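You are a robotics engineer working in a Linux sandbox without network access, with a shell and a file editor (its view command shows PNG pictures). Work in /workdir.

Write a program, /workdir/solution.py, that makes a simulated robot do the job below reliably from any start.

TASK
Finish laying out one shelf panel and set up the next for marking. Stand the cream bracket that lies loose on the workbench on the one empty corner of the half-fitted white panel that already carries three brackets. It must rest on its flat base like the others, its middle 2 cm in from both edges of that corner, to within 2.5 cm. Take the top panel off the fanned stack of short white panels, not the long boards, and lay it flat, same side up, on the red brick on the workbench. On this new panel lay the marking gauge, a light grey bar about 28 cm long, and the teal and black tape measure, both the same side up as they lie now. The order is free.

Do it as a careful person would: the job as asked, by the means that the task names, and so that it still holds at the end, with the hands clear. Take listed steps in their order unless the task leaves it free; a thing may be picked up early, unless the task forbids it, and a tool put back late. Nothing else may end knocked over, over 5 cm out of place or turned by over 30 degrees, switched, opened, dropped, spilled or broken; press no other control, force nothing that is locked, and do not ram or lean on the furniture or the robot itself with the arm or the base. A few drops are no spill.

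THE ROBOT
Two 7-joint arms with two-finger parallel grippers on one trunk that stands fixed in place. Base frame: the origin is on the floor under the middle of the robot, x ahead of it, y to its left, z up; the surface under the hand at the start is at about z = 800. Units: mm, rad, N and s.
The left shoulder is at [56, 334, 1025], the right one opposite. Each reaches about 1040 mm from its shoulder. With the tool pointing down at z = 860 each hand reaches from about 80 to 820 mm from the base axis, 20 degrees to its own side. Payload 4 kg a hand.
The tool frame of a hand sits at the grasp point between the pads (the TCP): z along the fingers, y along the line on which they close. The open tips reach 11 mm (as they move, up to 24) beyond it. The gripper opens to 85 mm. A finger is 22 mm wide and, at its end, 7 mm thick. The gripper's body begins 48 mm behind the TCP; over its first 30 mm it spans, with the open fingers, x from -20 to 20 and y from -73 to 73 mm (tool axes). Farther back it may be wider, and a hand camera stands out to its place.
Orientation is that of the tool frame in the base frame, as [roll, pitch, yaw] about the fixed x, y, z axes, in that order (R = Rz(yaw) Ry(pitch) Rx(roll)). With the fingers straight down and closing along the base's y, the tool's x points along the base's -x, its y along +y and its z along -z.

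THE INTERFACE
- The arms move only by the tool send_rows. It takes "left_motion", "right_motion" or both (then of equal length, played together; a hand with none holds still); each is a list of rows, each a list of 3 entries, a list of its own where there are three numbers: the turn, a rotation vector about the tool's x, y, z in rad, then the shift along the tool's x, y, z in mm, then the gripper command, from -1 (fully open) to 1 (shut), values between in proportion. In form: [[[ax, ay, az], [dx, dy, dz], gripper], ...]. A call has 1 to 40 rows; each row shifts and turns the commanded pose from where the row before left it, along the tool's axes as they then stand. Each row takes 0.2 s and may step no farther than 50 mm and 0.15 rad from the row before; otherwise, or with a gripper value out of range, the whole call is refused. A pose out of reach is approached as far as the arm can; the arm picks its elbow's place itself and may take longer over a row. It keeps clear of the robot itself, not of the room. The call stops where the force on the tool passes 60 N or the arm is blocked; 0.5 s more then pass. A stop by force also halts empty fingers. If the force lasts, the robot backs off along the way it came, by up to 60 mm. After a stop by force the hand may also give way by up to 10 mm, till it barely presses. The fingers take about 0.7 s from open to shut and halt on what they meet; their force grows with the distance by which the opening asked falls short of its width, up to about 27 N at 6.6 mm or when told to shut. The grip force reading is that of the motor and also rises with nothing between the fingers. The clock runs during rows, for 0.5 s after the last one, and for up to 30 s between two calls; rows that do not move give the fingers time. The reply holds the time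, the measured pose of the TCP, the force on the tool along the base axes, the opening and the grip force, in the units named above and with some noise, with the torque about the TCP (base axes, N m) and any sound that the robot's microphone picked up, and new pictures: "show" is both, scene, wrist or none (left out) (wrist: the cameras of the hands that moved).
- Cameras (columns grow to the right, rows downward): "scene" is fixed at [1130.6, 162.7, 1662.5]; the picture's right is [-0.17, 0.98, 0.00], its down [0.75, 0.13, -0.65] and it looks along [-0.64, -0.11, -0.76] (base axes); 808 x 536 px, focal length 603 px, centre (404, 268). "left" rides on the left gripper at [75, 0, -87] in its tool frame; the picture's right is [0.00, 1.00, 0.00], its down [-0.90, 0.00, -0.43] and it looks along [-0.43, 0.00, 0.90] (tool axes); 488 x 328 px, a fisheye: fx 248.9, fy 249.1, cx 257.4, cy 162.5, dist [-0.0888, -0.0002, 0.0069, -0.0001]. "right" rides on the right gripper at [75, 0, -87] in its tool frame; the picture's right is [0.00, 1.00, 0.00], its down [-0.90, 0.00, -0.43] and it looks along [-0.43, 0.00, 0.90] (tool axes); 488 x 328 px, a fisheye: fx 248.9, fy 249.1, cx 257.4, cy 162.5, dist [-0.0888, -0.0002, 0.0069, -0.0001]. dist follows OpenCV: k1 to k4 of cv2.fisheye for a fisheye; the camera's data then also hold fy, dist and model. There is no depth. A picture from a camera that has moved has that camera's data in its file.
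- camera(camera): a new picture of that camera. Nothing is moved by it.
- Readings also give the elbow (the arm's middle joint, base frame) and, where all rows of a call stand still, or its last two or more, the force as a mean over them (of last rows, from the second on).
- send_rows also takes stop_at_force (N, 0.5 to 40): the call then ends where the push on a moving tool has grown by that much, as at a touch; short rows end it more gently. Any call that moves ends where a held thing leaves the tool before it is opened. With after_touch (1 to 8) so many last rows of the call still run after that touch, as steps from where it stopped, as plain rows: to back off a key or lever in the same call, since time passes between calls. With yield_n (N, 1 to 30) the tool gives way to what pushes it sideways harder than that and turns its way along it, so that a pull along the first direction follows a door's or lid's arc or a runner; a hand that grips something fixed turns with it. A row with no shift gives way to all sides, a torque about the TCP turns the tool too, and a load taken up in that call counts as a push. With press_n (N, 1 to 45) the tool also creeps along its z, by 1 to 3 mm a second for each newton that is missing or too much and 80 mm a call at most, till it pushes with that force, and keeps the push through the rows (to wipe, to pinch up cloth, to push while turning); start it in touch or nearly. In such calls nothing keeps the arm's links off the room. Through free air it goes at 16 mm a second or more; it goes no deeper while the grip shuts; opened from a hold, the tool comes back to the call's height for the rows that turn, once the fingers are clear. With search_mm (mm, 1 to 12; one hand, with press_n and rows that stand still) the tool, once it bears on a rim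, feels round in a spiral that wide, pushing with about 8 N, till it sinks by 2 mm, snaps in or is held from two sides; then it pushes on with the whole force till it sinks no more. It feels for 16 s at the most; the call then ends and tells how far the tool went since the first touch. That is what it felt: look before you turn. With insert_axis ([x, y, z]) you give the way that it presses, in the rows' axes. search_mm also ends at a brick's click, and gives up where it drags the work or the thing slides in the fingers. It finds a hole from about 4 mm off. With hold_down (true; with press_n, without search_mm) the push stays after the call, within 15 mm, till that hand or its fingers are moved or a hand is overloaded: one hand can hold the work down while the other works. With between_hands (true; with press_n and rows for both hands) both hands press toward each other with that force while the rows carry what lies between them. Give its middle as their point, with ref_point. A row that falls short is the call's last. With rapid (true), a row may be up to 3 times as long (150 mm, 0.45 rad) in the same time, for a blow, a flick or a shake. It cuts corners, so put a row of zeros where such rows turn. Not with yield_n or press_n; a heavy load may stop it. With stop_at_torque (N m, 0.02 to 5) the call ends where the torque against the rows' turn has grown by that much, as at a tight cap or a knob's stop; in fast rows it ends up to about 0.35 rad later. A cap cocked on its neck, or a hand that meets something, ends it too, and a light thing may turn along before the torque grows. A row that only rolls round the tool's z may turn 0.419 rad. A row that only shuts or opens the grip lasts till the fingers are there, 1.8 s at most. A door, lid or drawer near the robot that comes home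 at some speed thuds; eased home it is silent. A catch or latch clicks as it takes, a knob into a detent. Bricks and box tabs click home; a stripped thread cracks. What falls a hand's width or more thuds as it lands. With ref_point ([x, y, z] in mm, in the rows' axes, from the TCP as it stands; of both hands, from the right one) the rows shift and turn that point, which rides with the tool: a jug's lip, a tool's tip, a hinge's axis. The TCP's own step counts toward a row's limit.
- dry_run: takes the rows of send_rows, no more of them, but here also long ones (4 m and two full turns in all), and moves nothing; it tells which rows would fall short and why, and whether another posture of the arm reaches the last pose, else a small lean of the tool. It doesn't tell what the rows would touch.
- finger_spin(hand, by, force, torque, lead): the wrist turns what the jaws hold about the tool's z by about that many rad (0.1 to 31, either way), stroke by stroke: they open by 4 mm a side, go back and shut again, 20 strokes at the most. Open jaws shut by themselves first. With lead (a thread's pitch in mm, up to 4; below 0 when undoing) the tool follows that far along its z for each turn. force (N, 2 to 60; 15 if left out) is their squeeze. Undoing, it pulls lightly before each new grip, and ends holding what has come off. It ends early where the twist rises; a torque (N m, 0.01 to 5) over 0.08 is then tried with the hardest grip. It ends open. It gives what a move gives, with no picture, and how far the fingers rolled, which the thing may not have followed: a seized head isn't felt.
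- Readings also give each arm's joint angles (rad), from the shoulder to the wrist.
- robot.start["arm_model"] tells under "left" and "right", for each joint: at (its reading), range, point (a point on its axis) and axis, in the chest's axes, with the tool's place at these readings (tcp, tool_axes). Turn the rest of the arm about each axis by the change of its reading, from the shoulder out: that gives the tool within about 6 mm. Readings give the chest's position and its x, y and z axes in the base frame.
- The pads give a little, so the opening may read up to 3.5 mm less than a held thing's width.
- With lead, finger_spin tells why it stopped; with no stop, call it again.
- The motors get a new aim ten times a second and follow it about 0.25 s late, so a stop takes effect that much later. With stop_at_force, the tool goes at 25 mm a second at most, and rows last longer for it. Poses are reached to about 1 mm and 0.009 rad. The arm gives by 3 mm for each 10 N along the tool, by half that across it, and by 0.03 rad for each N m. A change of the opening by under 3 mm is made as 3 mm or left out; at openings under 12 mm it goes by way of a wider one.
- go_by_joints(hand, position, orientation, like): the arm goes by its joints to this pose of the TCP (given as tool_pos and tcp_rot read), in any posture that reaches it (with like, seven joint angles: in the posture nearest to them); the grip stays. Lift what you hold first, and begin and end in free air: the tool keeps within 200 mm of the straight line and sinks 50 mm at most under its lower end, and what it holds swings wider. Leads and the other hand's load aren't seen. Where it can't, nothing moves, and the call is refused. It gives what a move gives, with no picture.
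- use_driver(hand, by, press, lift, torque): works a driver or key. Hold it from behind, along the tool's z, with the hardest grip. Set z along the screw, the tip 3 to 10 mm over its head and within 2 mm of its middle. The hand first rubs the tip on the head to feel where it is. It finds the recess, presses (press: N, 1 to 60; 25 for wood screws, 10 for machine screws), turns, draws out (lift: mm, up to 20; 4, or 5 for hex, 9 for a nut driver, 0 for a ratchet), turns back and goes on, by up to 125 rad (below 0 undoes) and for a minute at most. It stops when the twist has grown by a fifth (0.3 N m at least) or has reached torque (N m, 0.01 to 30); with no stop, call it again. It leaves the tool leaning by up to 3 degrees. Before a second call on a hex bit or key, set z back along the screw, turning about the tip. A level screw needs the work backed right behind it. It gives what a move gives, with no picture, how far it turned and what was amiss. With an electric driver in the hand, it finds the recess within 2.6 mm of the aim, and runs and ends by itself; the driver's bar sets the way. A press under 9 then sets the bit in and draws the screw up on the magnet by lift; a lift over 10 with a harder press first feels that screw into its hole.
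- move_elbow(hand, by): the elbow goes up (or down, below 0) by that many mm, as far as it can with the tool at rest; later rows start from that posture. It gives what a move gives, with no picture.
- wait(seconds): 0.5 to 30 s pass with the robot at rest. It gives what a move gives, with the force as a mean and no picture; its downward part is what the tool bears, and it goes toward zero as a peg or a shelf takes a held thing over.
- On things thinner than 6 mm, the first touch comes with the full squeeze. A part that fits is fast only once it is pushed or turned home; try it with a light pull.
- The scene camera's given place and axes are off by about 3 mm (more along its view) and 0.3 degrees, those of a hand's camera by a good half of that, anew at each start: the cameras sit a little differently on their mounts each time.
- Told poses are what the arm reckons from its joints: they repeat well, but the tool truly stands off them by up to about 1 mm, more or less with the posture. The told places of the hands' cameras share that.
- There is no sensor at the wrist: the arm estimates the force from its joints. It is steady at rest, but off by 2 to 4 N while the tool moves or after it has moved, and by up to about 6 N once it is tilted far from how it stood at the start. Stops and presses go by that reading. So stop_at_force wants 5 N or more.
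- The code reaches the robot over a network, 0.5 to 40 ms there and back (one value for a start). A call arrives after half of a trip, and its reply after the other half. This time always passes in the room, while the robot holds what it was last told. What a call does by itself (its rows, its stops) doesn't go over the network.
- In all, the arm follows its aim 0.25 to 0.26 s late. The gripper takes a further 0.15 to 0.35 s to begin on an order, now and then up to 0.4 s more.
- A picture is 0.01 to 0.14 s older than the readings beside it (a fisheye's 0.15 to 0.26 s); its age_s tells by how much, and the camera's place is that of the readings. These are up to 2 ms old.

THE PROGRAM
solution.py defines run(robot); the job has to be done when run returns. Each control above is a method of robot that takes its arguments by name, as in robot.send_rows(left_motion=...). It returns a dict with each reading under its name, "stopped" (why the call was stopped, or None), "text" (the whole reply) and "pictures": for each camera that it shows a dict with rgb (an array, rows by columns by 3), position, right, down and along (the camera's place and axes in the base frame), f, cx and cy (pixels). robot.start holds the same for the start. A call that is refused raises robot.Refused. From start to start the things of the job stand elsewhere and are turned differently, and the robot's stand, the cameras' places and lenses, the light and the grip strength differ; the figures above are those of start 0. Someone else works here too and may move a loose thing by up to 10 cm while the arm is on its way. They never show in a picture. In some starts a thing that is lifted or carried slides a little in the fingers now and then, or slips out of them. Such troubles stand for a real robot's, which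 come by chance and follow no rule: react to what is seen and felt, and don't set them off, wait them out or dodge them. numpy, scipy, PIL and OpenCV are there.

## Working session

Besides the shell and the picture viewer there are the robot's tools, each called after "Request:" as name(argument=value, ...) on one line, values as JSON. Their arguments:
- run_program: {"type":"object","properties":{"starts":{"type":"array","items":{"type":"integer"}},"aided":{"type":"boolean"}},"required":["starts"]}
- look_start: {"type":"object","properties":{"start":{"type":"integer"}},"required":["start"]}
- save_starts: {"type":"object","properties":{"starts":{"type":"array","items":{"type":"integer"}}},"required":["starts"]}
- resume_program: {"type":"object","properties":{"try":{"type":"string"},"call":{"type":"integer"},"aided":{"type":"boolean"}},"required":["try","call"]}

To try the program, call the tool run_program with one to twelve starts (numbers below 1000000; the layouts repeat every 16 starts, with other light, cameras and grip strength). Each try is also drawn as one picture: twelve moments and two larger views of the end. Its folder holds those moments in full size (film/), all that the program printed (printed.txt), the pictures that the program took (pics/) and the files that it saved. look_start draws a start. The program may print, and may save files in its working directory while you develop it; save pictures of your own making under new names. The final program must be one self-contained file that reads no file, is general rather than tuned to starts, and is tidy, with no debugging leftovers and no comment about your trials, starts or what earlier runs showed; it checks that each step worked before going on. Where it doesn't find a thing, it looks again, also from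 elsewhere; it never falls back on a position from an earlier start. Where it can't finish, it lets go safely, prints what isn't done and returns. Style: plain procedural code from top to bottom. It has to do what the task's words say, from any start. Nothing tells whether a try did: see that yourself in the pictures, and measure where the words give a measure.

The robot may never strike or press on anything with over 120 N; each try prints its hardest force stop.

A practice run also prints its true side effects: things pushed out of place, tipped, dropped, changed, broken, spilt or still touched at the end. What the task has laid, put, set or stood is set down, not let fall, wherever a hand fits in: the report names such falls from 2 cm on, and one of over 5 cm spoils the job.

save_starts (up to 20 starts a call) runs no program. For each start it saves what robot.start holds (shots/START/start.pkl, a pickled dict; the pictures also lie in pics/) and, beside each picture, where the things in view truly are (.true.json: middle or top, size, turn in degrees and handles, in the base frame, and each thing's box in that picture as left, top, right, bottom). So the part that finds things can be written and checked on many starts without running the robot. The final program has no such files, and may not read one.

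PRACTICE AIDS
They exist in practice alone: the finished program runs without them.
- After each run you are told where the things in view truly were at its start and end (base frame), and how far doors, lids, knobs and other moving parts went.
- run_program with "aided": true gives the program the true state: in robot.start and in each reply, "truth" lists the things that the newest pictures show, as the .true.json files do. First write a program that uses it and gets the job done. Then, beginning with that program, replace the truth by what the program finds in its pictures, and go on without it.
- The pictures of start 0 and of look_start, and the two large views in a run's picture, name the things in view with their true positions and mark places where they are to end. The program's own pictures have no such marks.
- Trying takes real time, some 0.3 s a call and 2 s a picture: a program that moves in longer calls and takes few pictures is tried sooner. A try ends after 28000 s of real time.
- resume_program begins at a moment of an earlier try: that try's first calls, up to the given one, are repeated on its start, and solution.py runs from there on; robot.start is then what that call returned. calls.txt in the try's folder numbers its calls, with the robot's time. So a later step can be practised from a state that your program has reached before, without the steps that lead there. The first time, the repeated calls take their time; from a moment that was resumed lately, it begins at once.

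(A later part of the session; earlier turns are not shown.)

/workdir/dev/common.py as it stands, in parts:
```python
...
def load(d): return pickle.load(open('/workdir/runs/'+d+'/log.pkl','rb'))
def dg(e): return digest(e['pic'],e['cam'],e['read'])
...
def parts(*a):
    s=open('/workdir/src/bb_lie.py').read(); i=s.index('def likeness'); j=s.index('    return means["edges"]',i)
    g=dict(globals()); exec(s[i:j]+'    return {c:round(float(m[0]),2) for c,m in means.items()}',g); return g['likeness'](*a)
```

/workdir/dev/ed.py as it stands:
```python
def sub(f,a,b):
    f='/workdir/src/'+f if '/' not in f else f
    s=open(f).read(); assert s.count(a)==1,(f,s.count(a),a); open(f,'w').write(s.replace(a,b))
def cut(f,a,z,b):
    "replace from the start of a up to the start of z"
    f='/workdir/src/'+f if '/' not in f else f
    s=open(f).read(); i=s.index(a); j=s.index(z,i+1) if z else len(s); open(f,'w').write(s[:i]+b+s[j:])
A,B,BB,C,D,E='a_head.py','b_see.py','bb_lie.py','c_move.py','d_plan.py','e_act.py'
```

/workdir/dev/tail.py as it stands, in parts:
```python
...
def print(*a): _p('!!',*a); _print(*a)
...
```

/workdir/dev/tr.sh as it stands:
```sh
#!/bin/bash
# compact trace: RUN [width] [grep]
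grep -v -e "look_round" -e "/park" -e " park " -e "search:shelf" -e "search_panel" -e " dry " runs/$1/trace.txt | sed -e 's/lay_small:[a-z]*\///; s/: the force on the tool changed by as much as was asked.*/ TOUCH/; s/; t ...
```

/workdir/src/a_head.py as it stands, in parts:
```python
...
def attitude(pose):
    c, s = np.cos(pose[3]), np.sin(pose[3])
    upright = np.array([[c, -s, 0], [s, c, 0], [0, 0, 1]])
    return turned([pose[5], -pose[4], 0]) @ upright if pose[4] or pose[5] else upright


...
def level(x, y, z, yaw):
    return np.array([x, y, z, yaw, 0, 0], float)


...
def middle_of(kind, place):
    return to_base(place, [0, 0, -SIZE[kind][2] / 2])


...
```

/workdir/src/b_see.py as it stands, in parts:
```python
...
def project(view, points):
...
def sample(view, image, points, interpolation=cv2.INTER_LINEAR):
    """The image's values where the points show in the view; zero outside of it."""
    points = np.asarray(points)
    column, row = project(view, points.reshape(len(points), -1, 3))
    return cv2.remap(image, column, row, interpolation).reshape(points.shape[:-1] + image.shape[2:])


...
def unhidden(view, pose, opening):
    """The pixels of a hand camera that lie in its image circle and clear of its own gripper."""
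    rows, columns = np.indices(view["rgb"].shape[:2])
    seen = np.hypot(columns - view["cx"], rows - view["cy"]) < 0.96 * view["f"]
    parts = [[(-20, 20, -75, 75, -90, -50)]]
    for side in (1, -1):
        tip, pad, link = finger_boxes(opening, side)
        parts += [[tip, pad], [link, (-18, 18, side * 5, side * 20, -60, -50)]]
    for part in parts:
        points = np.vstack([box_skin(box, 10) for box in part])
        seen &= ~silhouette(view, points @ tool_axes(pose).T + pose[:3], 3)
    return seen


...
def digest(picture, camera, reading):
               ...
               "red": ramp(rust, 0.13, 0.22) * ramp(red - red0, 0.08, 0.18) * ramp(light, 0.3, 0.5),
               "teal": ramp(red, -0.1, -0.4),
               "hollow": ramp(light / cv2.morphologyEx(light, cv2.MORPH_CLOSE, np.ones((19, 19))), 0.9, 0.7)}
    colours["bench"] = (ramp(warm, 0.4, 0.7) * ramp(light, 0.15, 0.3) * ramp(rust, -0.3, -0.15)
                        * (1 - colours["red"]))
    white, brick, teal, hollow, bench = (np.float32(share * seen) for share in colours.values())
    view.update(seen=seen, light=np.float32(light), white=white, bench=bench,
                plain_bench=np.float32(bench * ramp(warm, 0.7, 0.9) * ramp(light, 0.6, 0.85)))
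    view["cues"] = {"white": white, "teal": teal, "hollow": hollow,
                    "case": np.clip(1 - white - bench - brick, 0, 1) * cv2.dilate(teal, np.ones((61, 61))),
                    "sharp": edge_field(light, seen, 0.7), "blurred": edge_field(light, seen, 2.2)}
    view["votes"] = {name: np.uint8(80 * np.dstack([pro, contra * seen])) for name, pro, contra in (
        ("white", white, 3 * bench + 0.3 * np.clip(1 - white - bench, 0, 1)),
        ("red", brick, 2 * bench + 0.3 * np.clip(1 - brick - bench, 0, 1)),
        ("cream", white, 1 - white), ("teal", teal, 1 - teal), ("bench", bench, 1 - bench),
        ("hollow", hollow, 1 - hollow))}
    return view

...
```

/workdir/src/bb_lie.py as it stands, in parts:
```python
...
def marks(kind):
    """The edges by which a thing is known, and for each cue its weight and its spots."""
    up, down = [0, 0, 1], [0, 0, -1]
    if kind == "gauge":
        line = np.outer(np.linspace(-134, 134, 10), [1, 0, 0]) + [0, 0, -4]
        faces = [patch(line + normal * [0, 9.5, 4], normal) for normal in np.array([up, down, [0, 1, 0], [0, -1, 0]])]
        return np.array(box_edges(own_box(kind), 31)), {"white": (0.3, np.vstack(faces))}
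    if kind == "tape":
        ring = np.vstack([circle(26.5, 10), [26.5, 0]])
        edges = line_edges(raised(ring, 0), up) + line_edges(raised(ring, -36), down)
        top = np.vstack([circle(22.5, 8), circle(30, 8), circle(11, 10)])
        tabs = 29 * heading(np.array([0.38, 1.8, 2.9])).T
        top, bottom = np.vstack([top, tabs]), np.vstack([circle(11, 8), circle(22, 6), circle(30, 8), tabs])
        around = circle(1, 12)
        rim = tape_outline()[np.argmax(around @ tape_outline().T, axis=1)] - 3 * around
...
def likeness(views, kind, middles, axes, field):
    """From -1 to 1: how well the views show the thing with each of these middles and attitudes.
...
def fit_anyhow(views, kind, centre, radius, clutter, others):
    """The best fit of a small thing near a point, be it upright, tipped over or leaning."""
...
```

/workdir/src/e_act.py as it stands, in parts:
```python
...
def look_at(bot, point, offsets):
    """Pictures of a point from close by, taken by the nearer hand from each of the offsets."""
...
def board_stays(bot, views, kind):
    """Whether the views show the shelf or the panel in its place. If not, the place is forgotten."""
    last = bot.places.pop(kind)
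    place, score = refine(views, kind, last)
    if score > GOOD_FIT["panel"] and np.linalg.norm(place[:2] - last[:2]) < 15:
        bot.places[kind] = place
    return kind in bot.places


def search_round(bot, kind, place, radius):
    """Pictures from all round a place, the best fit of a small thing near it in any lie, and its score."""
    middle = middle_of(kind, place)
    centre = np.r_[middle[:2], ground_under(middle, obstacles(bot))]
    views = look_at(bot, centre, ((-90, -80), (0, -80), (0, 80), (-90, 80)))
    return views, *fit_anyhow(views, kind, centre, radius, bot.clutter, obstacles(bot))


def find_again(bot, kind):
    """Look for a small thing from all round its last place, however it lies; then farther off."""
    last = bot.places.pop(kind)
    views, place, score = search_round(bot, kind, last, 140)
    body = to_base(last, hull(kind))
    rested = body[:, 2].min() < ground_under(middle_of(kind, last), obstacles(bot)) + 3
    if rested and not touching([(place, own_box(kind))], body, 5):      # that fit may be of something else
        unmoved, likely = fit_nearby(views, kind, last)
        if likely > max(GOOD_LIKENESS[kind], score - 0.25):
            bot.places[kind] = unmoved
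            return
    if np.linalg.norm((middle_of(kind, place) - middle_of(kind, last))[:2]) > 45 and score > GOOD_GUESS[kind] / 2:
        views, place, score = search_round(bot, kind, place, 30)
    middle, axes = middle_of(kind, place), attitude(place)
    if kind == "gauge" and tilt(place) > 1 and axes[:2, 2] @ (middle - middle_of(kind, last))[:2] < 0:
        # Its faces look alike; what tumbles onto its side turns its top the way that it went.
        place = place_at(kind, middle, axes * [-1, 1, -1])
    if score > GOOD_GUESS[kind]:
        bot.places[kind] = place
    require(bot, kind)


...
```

```bash
cd /workdir; grep RSS runs/020_*/trace.txt; dev/tr.sh 020_start112 200 | grep -v "find_again:\|check_laid  " | sed -n '20,150p'
```

```text
runs/020_start112/trace.txt:RSS 604
runs/020_start118/trace.txt:RSS 529
runs/020_start119/trace.txt:RSS 529
53 t82.2 T[396,-291,819] y91 tl0 release  l [395.4,-257.9,870] F[-0.5,-0.6,-1.5] w44.3  
56 t84.9 T[390,-207,819] y-90 tl0 release  l [394,-194.4,964.2] F[-0.6,0,-1.7] w44.3  
  * fit_nearby:bracket ([396.03,-293.98,829,1.65,-0,-0],0.33) 0.0s
  * plan_panel [([412.64,-63.05,875,0.31,0,0],0.4,[0,0]),([412.64,-63.05,875,0.42,0,0],0.66,[0,0])] 1.8s
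60 t97.7 T[470,256,885] y-24 tl0 lay_panel/measure_panel  l [527.7,377.6,1036.3] F[-0.9,1.2,-0.5] w85.3  
61 t98.6 T[470,256,885] y-24 tl0 lay_panel/measure_panel  l [515.4,350.3,982] F[0.4,1.5,-2.7] w85.3  
  * refine:panel ([466.84,254.71,890,-0.43,0,0],0.65) 0.0s
65 t101.2 T[470,256,885] y-24 tl0 lay_panel/measure_panel  l [491.8,309,926.4] F[3.2,3.7,-2.3] w85.3  
66 t105.5 T[470,256,885] y-24 tl0 measure_panel/feel  l [491.5,307.9,903.4] F[-0.1,1.5,-0.5] w85.3 stopped in row 19 (left) TOUCH
67 t107.2 T[470,256,885] y-24 tl0 lay_panel/measure_panel  l [506.9,342.6,913.7] F[0.3,0.5,-0.4] w85.3  
  * panel_route 55 0.1s
69 t109.5 T[471,262,865] y-22 tl0 lay_panel/feel  l [507.9,342.7,892] F[-0.1,0.6,-0.4] w85.3  
70 t111.2 T[471,262,865] y-22 tl0 lay_panel  l [502.3,331.9,891.9] F[0.7,0,-1] w85.3  
71 t113.5 T[471,262,865] y-22 tl0 lay_panel/carry_panel  l [501.5,330.6,892.9] F[8.8,16.5,-2.6] w85.3  
72 t116.2 T[469,254,938] y-24 tl3 lay_panel/carry_panel  l [500.9,329.8,947.5] F[8.6,15.9,-3.9] w85.6  
73 t122.1 T[415,-63,938] y19 tl0 lay_panel/carry_panel  l [384.5,13.7,944.8] F[2,9.3,-1.6] w85.3  
  * brick_stays True 0.1s
76 t125.9 T[415,-63,873] y19 tl1 set_panel_down/carry_panel  l [385,13.4,879.8] F[-0.1,18.4,-0.3] w85.6  
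77 t128 T[416,-63,870] y19 tl0 lay_panel/set_panel_down  l [385.4,13.5,877.1] F[-1.1,1.3,0.9] w85.3 stopped in row 8 (left) TOUCH
78 t129.7 T[416,-63,870] y19 tl0 lay_panel/set_panel_down  l [383.4,27.9,878.3] F[-0.8,0.6,-2] w85.3  
79 t131.4 T[416,-63,870] y19 tl0 lay_panel/set_panel_down  l [379.4,38.4,986.6] F[-0.1,0.3,-2.3] w85.3  
  * refine:panel ([414.31,-63.77,875,0.33,0,0],0.77) 0.0s
  * choose ('right',19,[711.38,-117.08,825.17,-3.14,-0,-0],0.83,[400.74,-28.25,883,0.33,0,0],20,[-21.21,-21.21],3.09) 0.0s
85 t145.4 T[710,-120,804] y0 tl0 pick  r [699.6,-121,949.9] F[0.5,-0.1,0.1] w44  
  * fit_nearby:gauge ([709.16,-118.03,808,-0,-0,-0],0.89) 0.0s
88 t151.6 T[747,-82,804] y0 tl0 pick  r [709.2,-118,844.7] F[-0.4,1.1,1] w44  
  * fit_nearby:gauge ([710.25,-117.75,808,-0,-0,-0],0.18) 0.0s
!! the gauge is not where it was
91 t155.9 T[747,-82,804] y0 tl0 let_go  l [458.4,430.7,1059.1] F[1.7,-1.4,-1.1] w85.3  
  * fit_nearby:gauge ([745.13,-80.23,808,-3.14,-0,-0],0.85) 0.0s
  * fit_anyhow:gauge ([745.13,-80.23,808,-3.14,-0,-0],0.86) 6.3s
  * fit_nearby:gauge ([713.34,-101.01,808,0,-0,-0],-0.12) 0.0s
  * fit_nearby:gauge ([716.32,-80.81,808,-3.13,0,0],0.83) 0.0s
  * fit_anyhow:gauge ([716.32,-80.81,808,-3.13,0,0],0.84) 3.7s
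  * choose ('right',19,[712.91,-80.84,826.54,-3.13,0.15,0],0.45,[425.32,-100.16,883,3.47,0,0],20,[-42.43,-42.43],2.6) 0.0s
117 t205.8 T[747,-82,804] y0 tl0 pick  r [694.7,-81.1,951.9] F[1.1,0.2,1.2] w43.5  
  * fit_nearby:gauge ([718.69,-79.97,808,-3.14,0,0],0.76) 0.0s
120 t212 T[747,-82,804] y0 tl0 pick  r [711.7,-79.7,846.5] F[0,1.7,0.1] w43.5  
  * fit_nearby:gauge ([718.37,-80.26,808,-3.13,0,0],0.87) 0.0s
123 t213.8 T[747,-82,804] y0 tl0 pick  r [712.7,-79.9,846.7] F[0.5,1.8,-0.3] w43.5  
124 t215.5 T[747,-82,804] y0 tl0 pick/feel  r [714.3,-80.2,826.2] F[1.4,0.7,1.3] w43.5  
125 t216.8 T[748,-81,804] y0 tl0 pick  r [715.1,-80.6,826.4] F[0,2.1,1.4] w18.9  
126 t220.4 T[704,-123,820] y0 tl0 carry  r [671.9,-121.5,842.5] F[1.5,0.4,1.3] w18.9  
127 t222.3 T[702,-123,891] y1 tl16 carry  r [671,-122.7,922.2] F[-3.1,0.7,0.9] w18.9  
128 t226 T[453,-92,888] y19 tl15 carry  r [423.6,-100.5,919.5] F[0.5,-0.3,4.1] w18.9  
129 t228.9 T[453,-92,881] y19 tl7 carry/feel  r [423,-101.6,907.4] F[-0.2,0.7,0.9] w19.2 stopped in row 12 (right) TOUCH
130 t230.4 T[453,-93,881] y19 tl7 carry/feel  r [422.9,-102.2,906.7] F[-0.2,-0.9,3] w19.2 stopped in row 5 (right) TOUCH
131 t231.7 T[459,-127,831] y19 tl61 release  r [422.6,-100.9,906.4] F[-0.4,1.2,2.2] w43.5  
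132 t233 T[456,-123,804] y14 tl0 release  r [419,-102.2,921.6] F[-0.8,1.8,-1] w43.5  
135 t235.8 T[456,-123,804] y14 tl0 release  r [404.5,-107.2,1026.6] F[-1.1,0.4,0.3] w43.5  
  * fit_nearby:gauge ([417.22,-101.8,883,-2.87,-0,-0],0.2) 0.0s
138 t237.7 T[456,-123,804] y14 tl0 let_go  l [458.4,430.6,1059.2] F[1.4,0.4,-0.7] w85.3  
  * fit_anyhow:gauge ([402.93,35.33,878,0.55,-0.04,-0.03],0.62) 6.5s
  * fit_nearby:gauge ([423.07,-105.69,883,-2.88,-0,-0],0.21) 0.0s
  * fit_anyhow:gauge ([514.49,102.39,880.95,0.57,0.11,0.07],0.57) 3.6s
  * search:gauge ([457.3,-120.47,808,0.26,0,0],0.7) 0.3s
  * survey {'shelf': [552.15,-245.44,810,0.01],'brick': [412.64,-63.05,865,0.3],'stack': [472.45,257.6,880,2.71],'tape': [781.32,154.63,836,1.71],'bracket': [396.03,-293.98,829,1.65],'corner': [395.46
  * choose none 0.0s
  * choose ('DRAG','right',[515.42,-115.07,832.84,5.24,-0.4,0.69],[130,0,0],28.37) 0.0s
202 t337.2 T[456,-123,804] y14 tl0 drag_out  r [578.7,-225.7,957.9] F[0.4,-1.2,0.3] w0  
203 t344.6 T[456,-123,804] y14 tl0 drag_out  r [516.1,-114.7,844.2] F[-0.4,-2.3,-0.4] w0  
204 t347.5 T[456,-123,804] y14 tl0 drag_out/feel  r [516.1,-115.5,832.4] F[0.4,-0.6,0.9] w0 stopped in row 12 (right) TOUCH
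205 t354.1 T[585,-124,804] y14 tl0 drag_out  r [645.8,-117.3,844.1] F[1.3,0.3,-1.1] w0  
206 t355.2 T[585,-124,804] y14 tl0 let_go  r [645.8,-117.4,844] F[1,0.2,-1] w21.9  
207 t359.1 T[585,-124,804] y14 tl0 let_go  l [459.9,429.1,1060] F[1.2,0.5,-1.1] w85.3  
  * fit_nearby:gauge ([584.78,-123.06,808,-2.9,0,0],0.82) 0.0s
  * fit_anyhow:gauge ([584.78,-123.06,808,-2.9,0,0],0.83) 6.5s
220 t397.1 T[585,-124,804] y14 tl0 choose  r [457.9,-40.5,1059.6] F[-0.3,2,0.9] w85.3  
  * choose ('right',19,[630.61,-111.67,827.33,-2.9,-0.29,-0.07],9.28,[425.32,-100.16,883,3.47,0,0],20,[30,0],13.52) 0.0s
223 t398.5 T[585,-124,804] y14 tl0 pick  r [458.1,-40.4,1059.5] F[0.1,1.4,0.7] w44  
225 t401.4 T[585,-124,804] y14 tl0 pick  r [653.2,-107.6,953.4] F[-0.1,0.1,0.3] w44  
  * fit_nearby:gauge ([585.04,-121.92,808,-2.9,0,0],0.82) 0.0s
228 t407.5 T[585,-124,804] y14 tl0 pick  r [637,-109.6,847.3] F[0.7,0.4,0.9] w44  
  * fit_nearby:gauge ([584.59,-122.47,808,-2.9,0,0],0.85) 0.0s
231 t409.2 T[585,-124,804] y14 tl0 pick  r [636.8,-109.5,846.8] F[1.1,0.3,0.3] w44  
232 t410.9 T[585,-124,804] y14 tl0 pick/feel  r [629.9,-110.9,827.1] F[1.3,0.9,-0.5] w44  
233 t412.8 T[585,-123,804] y14 tl0 pick  r [629.8,-110.9,827.4] F[0.9,0.9,0.2] w19.2  
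234 t414.5 T[600,-129,819] y14 tl2 carry  r [643.8,-117.1,844.1] F[0.4,1,0] w19.2  
235 t416.4 T[590,-133,896] y15 tl3 carry  r [633.3,-120.2,922] F[0.4,0.4,-0.5] w19.2  
236 t419.3 T[426,-101,896] y19 tl0 carry  r [469.9,-84.7,920.3] F[1.2,0,-0.4] w19.2  
237 t422.8 T[427,-101,879] y20 tl0 carry/feel  r [470.2,-85.2,902.7] F[-0.1,0.5,1.7] w19.2 stopped in row 15 (right) TOUCH
238 t424.1 T[427,-101,879] y20 tl0 release  r [470.2,-85.2,902.7] F[-0.4,0.8,1.1] w43.5  
239 t425.4 T[427,-101,879] y20 tl0 release  r [475.8,-83,923.1] F[0.7,0,-0.8] w43.5  
242 t428.2 T[427,-101,879] y20 tl0 release  r [506.8,-72.2,1026.7] F[1.2,0.8,0.7] w43.5  
  * fit_nearby:gauge ([425.64,-99.87,883,-2.8,-0,-0],0.8) 0.0s
  * choose ('left',62,[780.46,168.17,828.68,1.76,0.06,-0.9],19.28,[405.92,-43.39,911,2.95,0,0],110,[21.21,21.21],29.45) 0.0s
247 t443.5 T[780,153,818] y98 tl0 pick  l [742.1,317.2,953.6] F[-0.3,0.2,-0.1] w85.3  
  * fit_nearby:tape ([780.65,150.8,836,1.57,-0,-0],0.54) 0.0s
250 t449.7 T[780,153,818] y98 tl0 pick  l [754,255.8,908.9] F[-1,2.5,-0.3] w85.3  left hand out of reach,approached as far as the arm can: row 7 (row 7: joint 4 at its end (1 is at the shoulder); shor
!! the left hand did not get where it was sent (out of reach)
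251 t453 T[780,153,818] y98 tl0 let_go  l [693.6,387.9,1034.8] F[-0.6,0.4,-1.7] w85.3  
  * fit_nearby:tape ([783.5,152.93,836,1.68,-0,-0],0.6) 0.0s
  * fit_anyhow:tape ([783.5,152.93,836,1.68,-0,-0],0.64) 7.0s
  * choose ('left',62,[781.66,158.57,829.94,1.66,0.14,-0.44],22.7,[405.92,-43.39,911,2.95,0,0],80,[21.21,21.21],31.99) 0.0s
265 t486.4 T[780,153,818] y98 tl0 pick  l [762.1,217.2,955.1] F[-0.2,1.4,-0.8] w85.3  
  * fit_nearby:tape ([780.69,151.2,836,1.61,-0,-0],0.58) 0.0s
268 t491.6 T[780,153,818] y98 tl0 pick  l [774.2,180.3,877.9] F[-0.2,1.1,-0.8] w85.3  
  * fit_nearby:tape ([780.03,149.09,836,1.72,-0,-0],0.68) 0.0s
271 t493.4 T[780,153,818] y98 tl0 pick  l [769.9,177.9,877.8] F[-0.6,0.3,-2.2] w85.3  
272 t496.7 T[780,153,818] y98 tl0 pick/feel  l [778.1,152.9,830.9] F[-0.5,1.1,-2] w85.3  
273 t498.5 T[779,153,818] y97 tl0 pick  l [777.8,153.4,831] F[-1.1,1,-2.5] w65.9  
274 t500.8 T[800,175,833] y97 tl1 carry  l [798.8,175.9,845.6] F[-1.6,0.4,-3.9] w65.9  
275 t503.5 T[781,176,973] y97 tl0 carry  l [780.1,176.3,985.6] F[0.5,0.2,-5.2] w65.9  
276 t510 T[402,-45,909] y168 tl0 carry  l [401.4,-45.5,922.8] F[-2.4,0.5,-3.4] w65.9  
277 t513.1 T[402,-45,893] y168 tl0 carry/feel  l [401.6,-45.3,906.6] F[-0.1,0.1,1.6] w65.9 stopped in row 13 (left) TOUCH
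278 t514.2 T[401,-44,893] y168 tl0 release  l [400.5,-45,906.6] F[-0.1,0.7,2.2] w85.3  
279 t516.5 T[401,-44,893] y168 tl0 release  l [376.4,-43,952.3] F[0.5,1,-1.5] w85.3  
282 t519.1 T[401,-44,893] y168 tl0 release  l [337.1,-44.1,1030.4] F[0.1,0.4,-1.7] w85.3  
  * fit_nearby:tape ([404.97,-43.49,911,2.9,-0,-0],0.76) 0.0s
  * fit_nearby:bracket ([396.02,-290.14,829,1.72,-0,-0],0.39) 0.0s
  * refine:shelf ([550.69,-246.06,810,0.02,0,0],0.5) 0.0s
  * fit_nearby:gauge ([425.07,-100.8,883,-2.8,-0,-0],0.79) 0.0s
  * refine:panel ([410.98,-45.51,875,0.34,0,0],0.31) 0.0s
!! the panel is not where it was
  * fit_nearby:tape ([401.34,-43.27,911,2.86,-0,0],0.5) 0.0s
!! the panel is not where it was
  * search:panel ([406.24,-33.44,875,0.56,0,0],0.6) 0.3s
  * survey {'brick': [412.64,-63.05,865,0.3],'stack': [472.45,257.6,880,2.71],'bracket': [396.02,-290.14,829,1.72],'corner': [395.46,-293,829,1.58],'gauge': [425.07,-100.8,883,-2.8],'tape': [401.34,-4
  * choose none 0.0s
  * choose none 0.0s
!! there is no way to move the gauge
341 t582.7  let_go  l [459.8,429.8,1059] F[0.2,0.6,-0.6] w85.3  
  * choose ('left',62,[401.34,-43.27,898.29,2.86,-0,-0],0.02,[385.76,-20.34,911,3.18,0,0],20,[0,0],2.08) 0.0s
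343 t589 T[401,-44,893] y168 tl0 pick  l [402.9,-43.2,1022.7] F[0.5,1.5,-1.3] w85.3  
  * fit_nearby:tape ([404.78,-43.51,911,2.93,-0,-0],0.59) 0.0s
346 t593.9 T[401,-44,893] y168 tl0 pick  l [404.6,-44.2,946.2] F[-0.1,1.2,-0.1] w85.3  
  * fit_nearby:tape ([405.79,-44.49,911,2.93,-0,-0],0.68) 0.0s
349 t595.7 T[401,-44,893] y168 tl0 pick  l [405.9,-44.6,945] F[-0.5,0.2,-2.1] w85.3  
350 t598.7 T[401,-44,893] y168 tl0 pick/feel  l [406.3,-44.1,898.8] F[0.5,-0.3,-2] w85.3  
351 t600.5 T[401,-43,893] y168 tl0 pick  l [406.5,-44.1,898.8] F[0.6,-0.1,-2.1] w64  
352 t601.9 T[400,-44,908] y169 tl1 carry  l [405.4,-44.2,914.1] F[-0.3,0.8,-2.4] w64  
```

```bash
cd /workdir; for r in runs/01[2-9]* runs/02*; do [ -f $r/trace.txt ] && echo -n "$(basename $r): " && grep -B1 "carry/feel_along" $r/trace.txt | grep -v feel_along | grep "put:" | sed -E 's/.* tl([0-9]+) put:([a-z]).*/\2\1/' | tr '\n' ' ' && echo; done; sed -n 1,12p dev/cases.py; ls dev/cases | wc -l
```

```text
014_start0: b3 g0 t1 
014_start11: b0 g0 t0 
014_start9: b1 g0 t7 
015_start12: b1 t1 b0 
015_start13: b1 t0 t0 g0 t2 
015_start14: 
017_start12: g54 g0 t0 
017_start14: b10 t0 
018_start112: b0 g12 t0 t0 
018_start113: b0 g0 t5 
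018_start114: b1 g0 t0 
018_start115: b0 g0 t0 
018_start116: b0 g0 t0 
018_start117: b0 g0 t0 
018_start119: b1 t0 
020_start112: b1 g15 g0 t0 t1 g0 
020_start118: b0 g0 t0 
020_start119: b0 g0 t0 
# collect the find_again cases of runs into dev/cases/*.pkl
exec(open('/workdir/dev/common.py').read())
import os,re,ast
os.makedirs('/workdir/dev/cases',exist_ok=True)
for d in sys.argv[1:]:
    L=load(d); i=0; n=0
    T=open('/workdir/runs/'+d+'/trace.txt').read().split('\n')
    fits=[ast.literal_eval(re.search(r'\(\[.*\)',l).group()) for l in T if l.startswith('  * fit_anyhow')]
    while i<len(L):
        m=re.search(r'find_again:(\w+)$',L[i]['tag'])
        if not m: i+=1; continue
        k=m.group(1); j=i
51
```

```bash
cd /workdir; cat > /tmp/x.py <<'E'
exec(open('/workdir/dev/common.py').read())
L=load('020_start112')
E_=[e for e in L if 91<e['n']<117 and e['cam']!='scene']
print([e['n'] for e in E_])
ims=[]
for e in E_[:8]:
    w=e['pic']; im=w['rgb'][...,::-1].copy()
    for x,c in ((747-139.5,(0,255,0)),(747+139.5,(0,255,0)),(716-139.5,(0,0,255)),(716+139.5,(0,0,255))):
        u,r=project(w,np.array([x,-82,808.])); cv2.line(im,(int(u)-25,int(r)),(int(u)-14,int(r)),c,1)
    ims.append(im)
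cv2.imwrite('/workdir/dev/t.png',np.vstack([np.hstack(ims[i:i+2]) for i in (0,2,4,6)]))
E
python3 /tmp/x.py
```

```text
[94, 97, 100, 103, 106, 109, 112, 115]
```

View /workdir/dev/t.png

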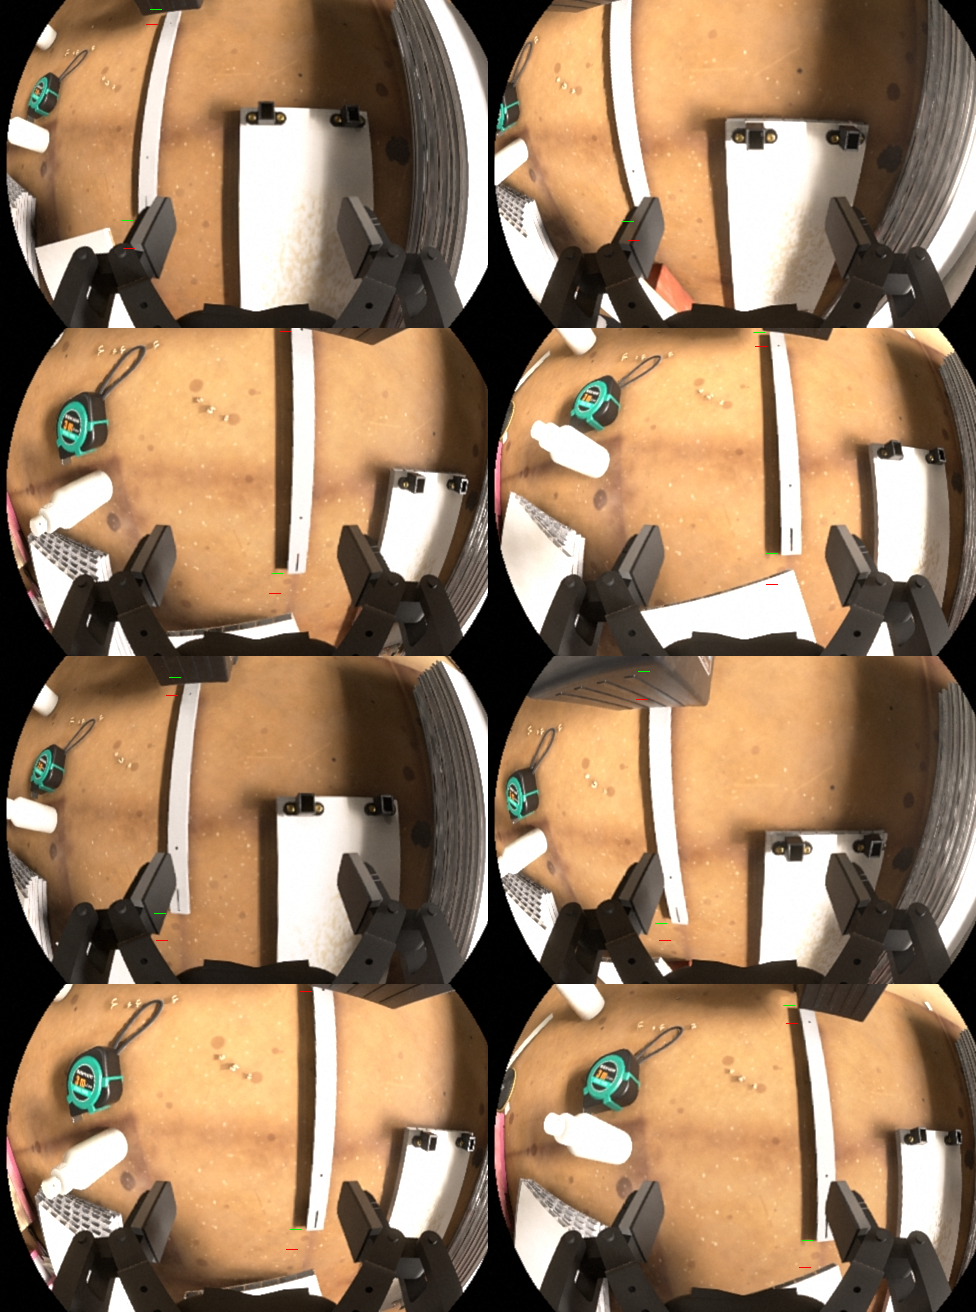

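```bash
cd /workdir; OMP_NUM_THREADS=1 python3 dev/cases.py 018_start119 020_start112 | cut -c1-160; python3 - <<'E'
exec(open('/workdir/dev/ed.py').read())
sub(B,'''    view["cues"] = {"white": white, "teal": teal, "hollow": hollow,
''','''    view["cues"] = {"white": white, "bar": white - view["plain_bench"], "teal": teal, "hollow": hollow,
''')
sub(BB,'line = np.outer(np.linspace(-134, 134, 10), [1, 0, 0]) + [0, 0, -4]','line = np.outer(135 * np.sin(np.linspace(-1.4, 1.4, 14)), [1, 0, 0]) + [0, 0, -4]')
sub(BB,'{"white": (0.3, np.vstack(faces))}','{"bar": (0.3, np.vstack(faces))}')
sub(E,'''def search_round(bot, kind, place, radius):
    """Pictures from all round a place, the best fit of a small thing near it in any lie, and its score."""''','''def search_round(bot, views, kind, place, radius):
    """Add pictures from all round a place to the views. Gives the best fit near it, in any lie, and its score."""''')
sub(E,'''    views = look_at(bot, centre, ((-90, -80), (0, -80), (0, 80), (-90, 80)))
    return views, *fit_anyhow(''','''    views += look_at(bot, centre, ((-90, -80), (0, -80), (0, 80), (-90, 80)))
    return fit_anyhow(''')
sub(E,'''    last = bot.places.pop(kind)
    views, place, score = search_round(bot, kind, last, 140)''','''    last, views = bot.places.pop(kind), []
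    place, score = search_round(bot, views, kind, last, 140)''')
sub(E,'views, place, score = search_round(bot, kind, place, 30)','place, score = search_round(bot, views, kind, place, 30)')
E
(OMP_NUM_THREADS=1 python3 dev/tc.py gauge f) 2>&1 | cut -c1-150
```

```text
018_start119 0 100 gauge [669.0, -112.0, 804.0] 0.0 0 ('(-0,2,0 y-1 t0/0)', 0.82)
020_start112 0 94 gauge [747.0, -82.0, 804.0] 0.0 0 ('(-2,2,0 y0 t0/0)', 0.86)
020_start112 1 106 gauge [747.0, -82.0, 804.0] 0.0 0 ('(-31,1,0 y1 t0/0)', 0.84)
020_start112 2 141 gauge [456.0, -123.0, 804.0] 14.0 0 ('(-53,158,70 y18 t3/0)', 0.62)
020_start112 3 154 gauge [456.0, -123.0, 804.0] 14.0 0 ('(59,226,73 y19 t7/0)', 0.57)
020_start112 4 210 gauge [585.0, -124.0, 804.0] 14.0 0 ('(-0,1,0 y-0 t0/0)', 0.83)
020_start112 5 254 tape [780.0, 153.0, 818.0] 98.0 0 ('(4,-0,0 y-2 t0/0)', 0.64)
015_start12_02 0.78 (-3,2,0 y-0 t0/180) z[-0.  0.] false 0.50 (-103,-99,10 y-3 t0/180)
015_start12_03 0.84 (-2,2,0 y-0 t0/180) z[0. 0.] false 0.52 (-104,-112,10 y-6 t0/180)
015_start13_05 0.88 (2,-2,0 y-0 t0/0) z[ 0. -0.] false 0.55 (-89,-102,39 y-2 t16/0)
015_start13_07 0.89 (-0,-2,0 y0 t0/0) z[0. 0.] false 0.61 (-26,-149,19 y-2 t90/0)
015_start13_09 0.88 (-1,-2,0 y0 t0/0) z[0. 0.] false 0.63 (-19,-155,16 y-1 t90/0)
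015_start14_08 0.70 (-2,3,1 y-1 t2/2) z[-0.  0.] false 0.44 (-28,-138,67 y34 t90/2)
015_start14_10 0.71 (-2,3,1 y0 t2/2) z[-0.  0.] false 0.45 (-25,-155,4 y60 t0/2)
015_start14_13 0.88 (-0,1,2 y1 t1/172) z[-0.  0.] false 0.32 (-92,-84,137 y15 t35/172)
015_start14_14 0.87 (-1,-0,-3 y0 t0/178) z[-0.  0.] false 0.38 (-41,-109,66 y23 t90/178)
015_start14_15 0.79 (-0,-1,-3 y-1 t0/179) z[0. 0.] false 0.38 (-23,-125,65 y15 t90/179)
015_start14_32 0.62 (-1,5,0 y-0 t0/180) z[-0.  0.] false 0.42 (-43,-53,156 y-2 t34/180)
017_start12_04 0.88 (-1,2,-2 y0 t0/164) z[0. 0.] false 0.48 (-87,-128,53 y-6 t24/164)
017_start12_05 0.83 (2,1,1 y1 t90/90) z[-0.9 -0.4] false 0.35 (-19,-176,66 y36 t5/90)
017_start12_06 0.82 (2,2,1 y0 t90/90) z[-0.9 -0.4] false 0.43 (-24,-153,118 y-68 t39/90)
017_start12_07 0.84 (3,2,0 y-1 t0/0) z[-0.  0.] false 0.37 (-89,108,158 y-80 t90/0)
017_start14_02 0.70 (-1,1,0 y1 t0/0) z[0. 0.] false 0.33 (-184,-9,74 y-8 t31/0)
017_start14_03 0.70 (-1,0,0 y1 t0/0) z[0. 0.] false 0.33 (-60,-172,62 y28 t90/0)
017_start14_04 0.71 (-2,2,1 y-0 t2/2) z[-0.  0.] false 0.41 (-89,36,147 y-21 t90/2)
017_start14_05 0.84 (-1,0,-3 y-0 t0/1) z[-0.  0.] false 0.41 (-60,-34,154 y6 t90/1)
018_start119_00 0.87 (1,1,0 y-0 t0/0) z[ 0. -0.] false 0.43 (-99,-79,14 y-15 t2/0)
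020_start112_00 0.86 (-1,2,0 y0 t0/0) z[0. 0.] false 0.51 (-141,-117,73 y-62 t30/0)
020_start112_01 0.83 (-33,1,0 y0 t0/0) z[-0. -0.] false 0.46 (-117,-84,81 y-49 t90/0)
020_start112_02 0.53 (-2,0,0 y1 t0/0) z[0. 0.] false 0.46 (58,-96,45 y-19 t90/0)
020_start112_03 0.64 (3,292,74 y-27 t30/0) z[-0.5  0.1] false 0.64 (3,292,74 y-27 t30/0)
020_start112_04 0.88 (0,1,0 y-0 t0/0) z[0. 0.] false 0.56 (-31,-119,16 y-22 t90/0)
```

```bash
cd /workdir; cat > /tmp/x.py <<'E'
exec(open('/workdir/dev/common.py').read())
c=pickle.load(open('/workdir/dev/cases/020_start112_01.pkl','rb')); t=c['truth']
v=[dg(e) for e in c['entries']]
for dx in range(-50,21,7):
    p=level(747+dx,-80.8,808,0.008)
    print(dx,round(likeness(v,'gauge',middle_of('gauge',p)[None],attitude(p)[None],'sharp')[0],2),parts(v,'gauge',middle_of('gauge',p)[None],attitude(p)[None],'sharp'))
for w in v: print(np.round(sample(w,w['cues']['bar'],np.array([[x,-80.8,808.] for x in range(570,900,15)])),1))
E
OMP_NUM_THREADS=1 python3 /tmp/x.py
```

```text
-50 0.75 {'edges': 0.7, 'bar': 0.87}
-43 0.8 {'edges': 0.72, 'bar': 0.97}
-36 0.82 {'edges': 0.76, 'bar': 0.97}
-29 0.82 {'edges': 0.77, 'bar': 0.94}
-22 0.81 {'edges': 0.75, 'bar': 0.96}
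-15 0.77 {'edges': 0.73, 'bar': 0.88}
-8 0.76 {'edges': 0.74, 'bar': 0.81}
-1 0.77 {'edges': 0.74, 'bar': 0.86}
6 0.7 {'edges': 0.69, 'bar': 0.73}
13 0.62 {'edges': 0.6, 'bar': 0.68}
20 0.63 {'edges': 0.61, 'bar': 0.66}
[0.  0.  0.  0.  0.  0.  0.4 1.  1.  1.  1.  1.  1.  1.  1.  1.  1.  1.
 1.  1.  1.  0. ]
[0.  0.  0.  0.  0.  1.  1.  1.  1.  1.  1.  1.  1.  1.  1.  1.  1.  1.
 1.  0.8 0.4 0.1]
[0. 0. 0. 1. 1. 1. 1. 1. 1. 1. 1. 1. 1. 1. 1. 1. 1. 1. 1. 1. 0. 0.]
[0.  0.  0.  0.4 0.  0.  0.  1.  1.  1.  1.  1.  1.  1.  1.  1.  1.  1.
 1.  1.  1.  0. ]
```

```bash
cd /workdir; cat > /tmp/x.py <<'E'
exec(open('/workdir/dev/common.py').read())
L=load('020_start112')
def pick(w): 
    return [e for e in L if e['cam']!='scene' and abs(e['read'][e['cam']+'_grip_width']-w)<2][-1]
ims=[]
for e in ([e for e in L if e['n']==112][0],pick(44)):
    v=dg(e); im=cv2.resize(v['rgb'][...,::-1].copy(),None,fx=2,fy=2)
    cs,_=cv2.findContours(np.uint8(cv2.resize(np.uint8(v['seen']),None,fx=2,fy=2,interpolation=0)),cv2.RETR_LIST,1); cv2.drawContours(im,cs,-1,(0,255,0),1); ims.append(im)
cv2.imwrite('/workdir/dev/t.png',np.vstack(ims))
E
python3 /tmp/x.py
```

```text
(no output)
```

View /workdir/dev/t.png

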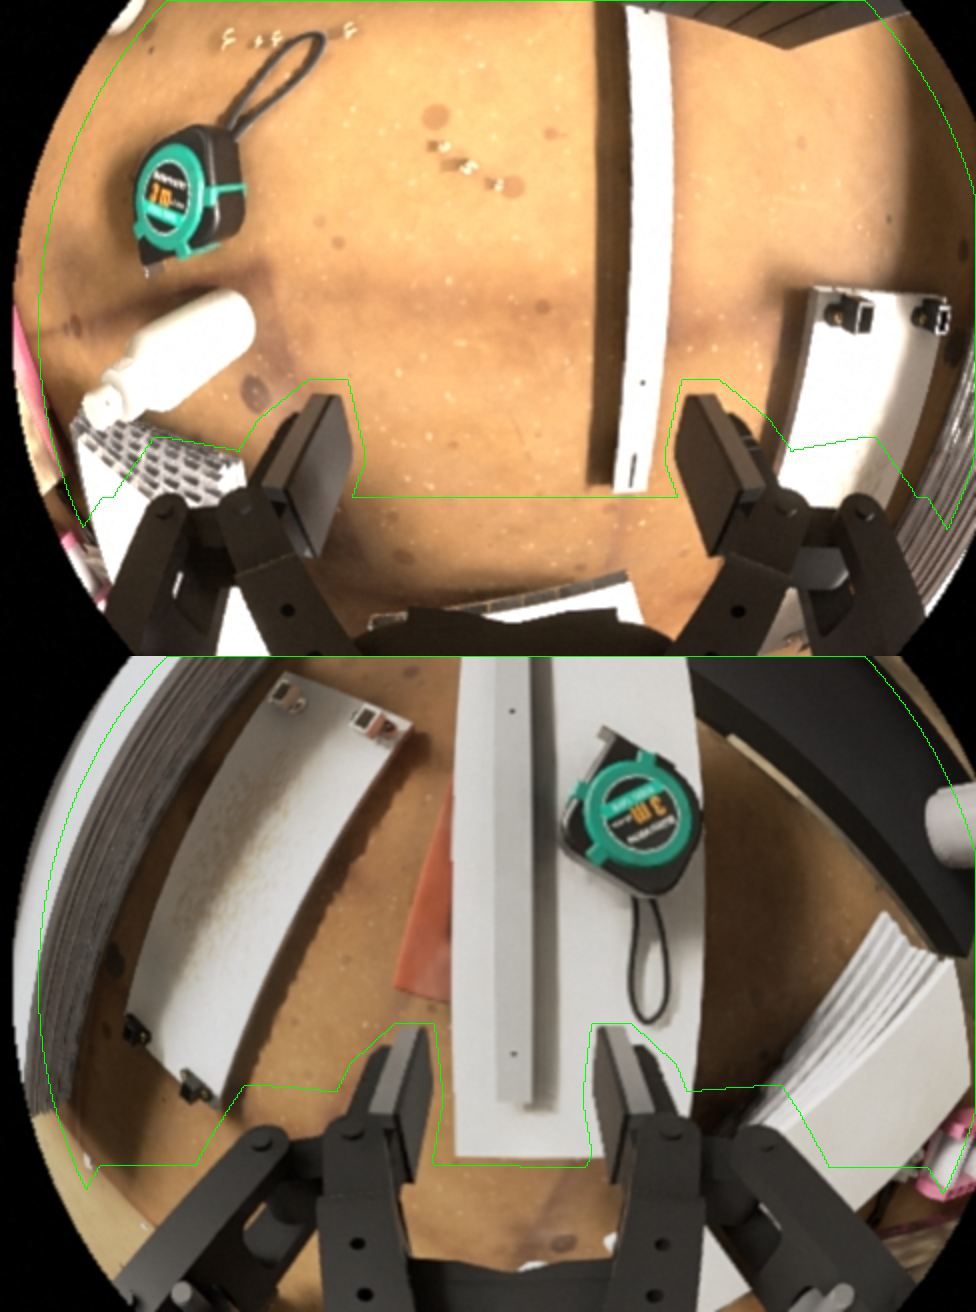

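```bash
cd /workdir; python3 - <<'E'
exec(open('/workdir/dev/ed.py').read())
sub(B,'parts = [[(-20, 20, -75, 75, -90, -50)]]','parts = [[(-20, 20, y, y + 25, -90, -50)] for y in range(-75, 75, 25)]')
E
cat > /tmp/x.py <<'E'
exec(open('/workdir/dev/common.py').read())
L=load('020_start112')+load('020_start119')
print(sorted({round(e['read'][e['cam']+'_grip_width']) for e in L if e['cam']!='scene'}))
def pick(w): 
    return [e for e in L if e['cam']!='scene' and abs(e['read'][e['cam']+'_grip_width']-w)<2][-1]
ims=[]
for e in ([e for e in L if e['n']==112][0],pick(44),L[5],L[-1]):
    v=dg(e); im=v['rgb'][...,::-1].copy()
    cs,_=cv2.findContours(np.uint8(v['seen']),cv2.RETR_LIST,1); cv2.drawContours(im,cs,-1,(0,255,0),1); ims.append(im[150:])
cv2.imwrite('/workdir/dev/t.png',cv2.resize(np.vstack([np.hstack(ims[:2]),np.hstack(ims[2:])]),None,fx=1.4,fy=1.4))
E
python3 /tmp/x.py
```

```text
[44, 85]
```

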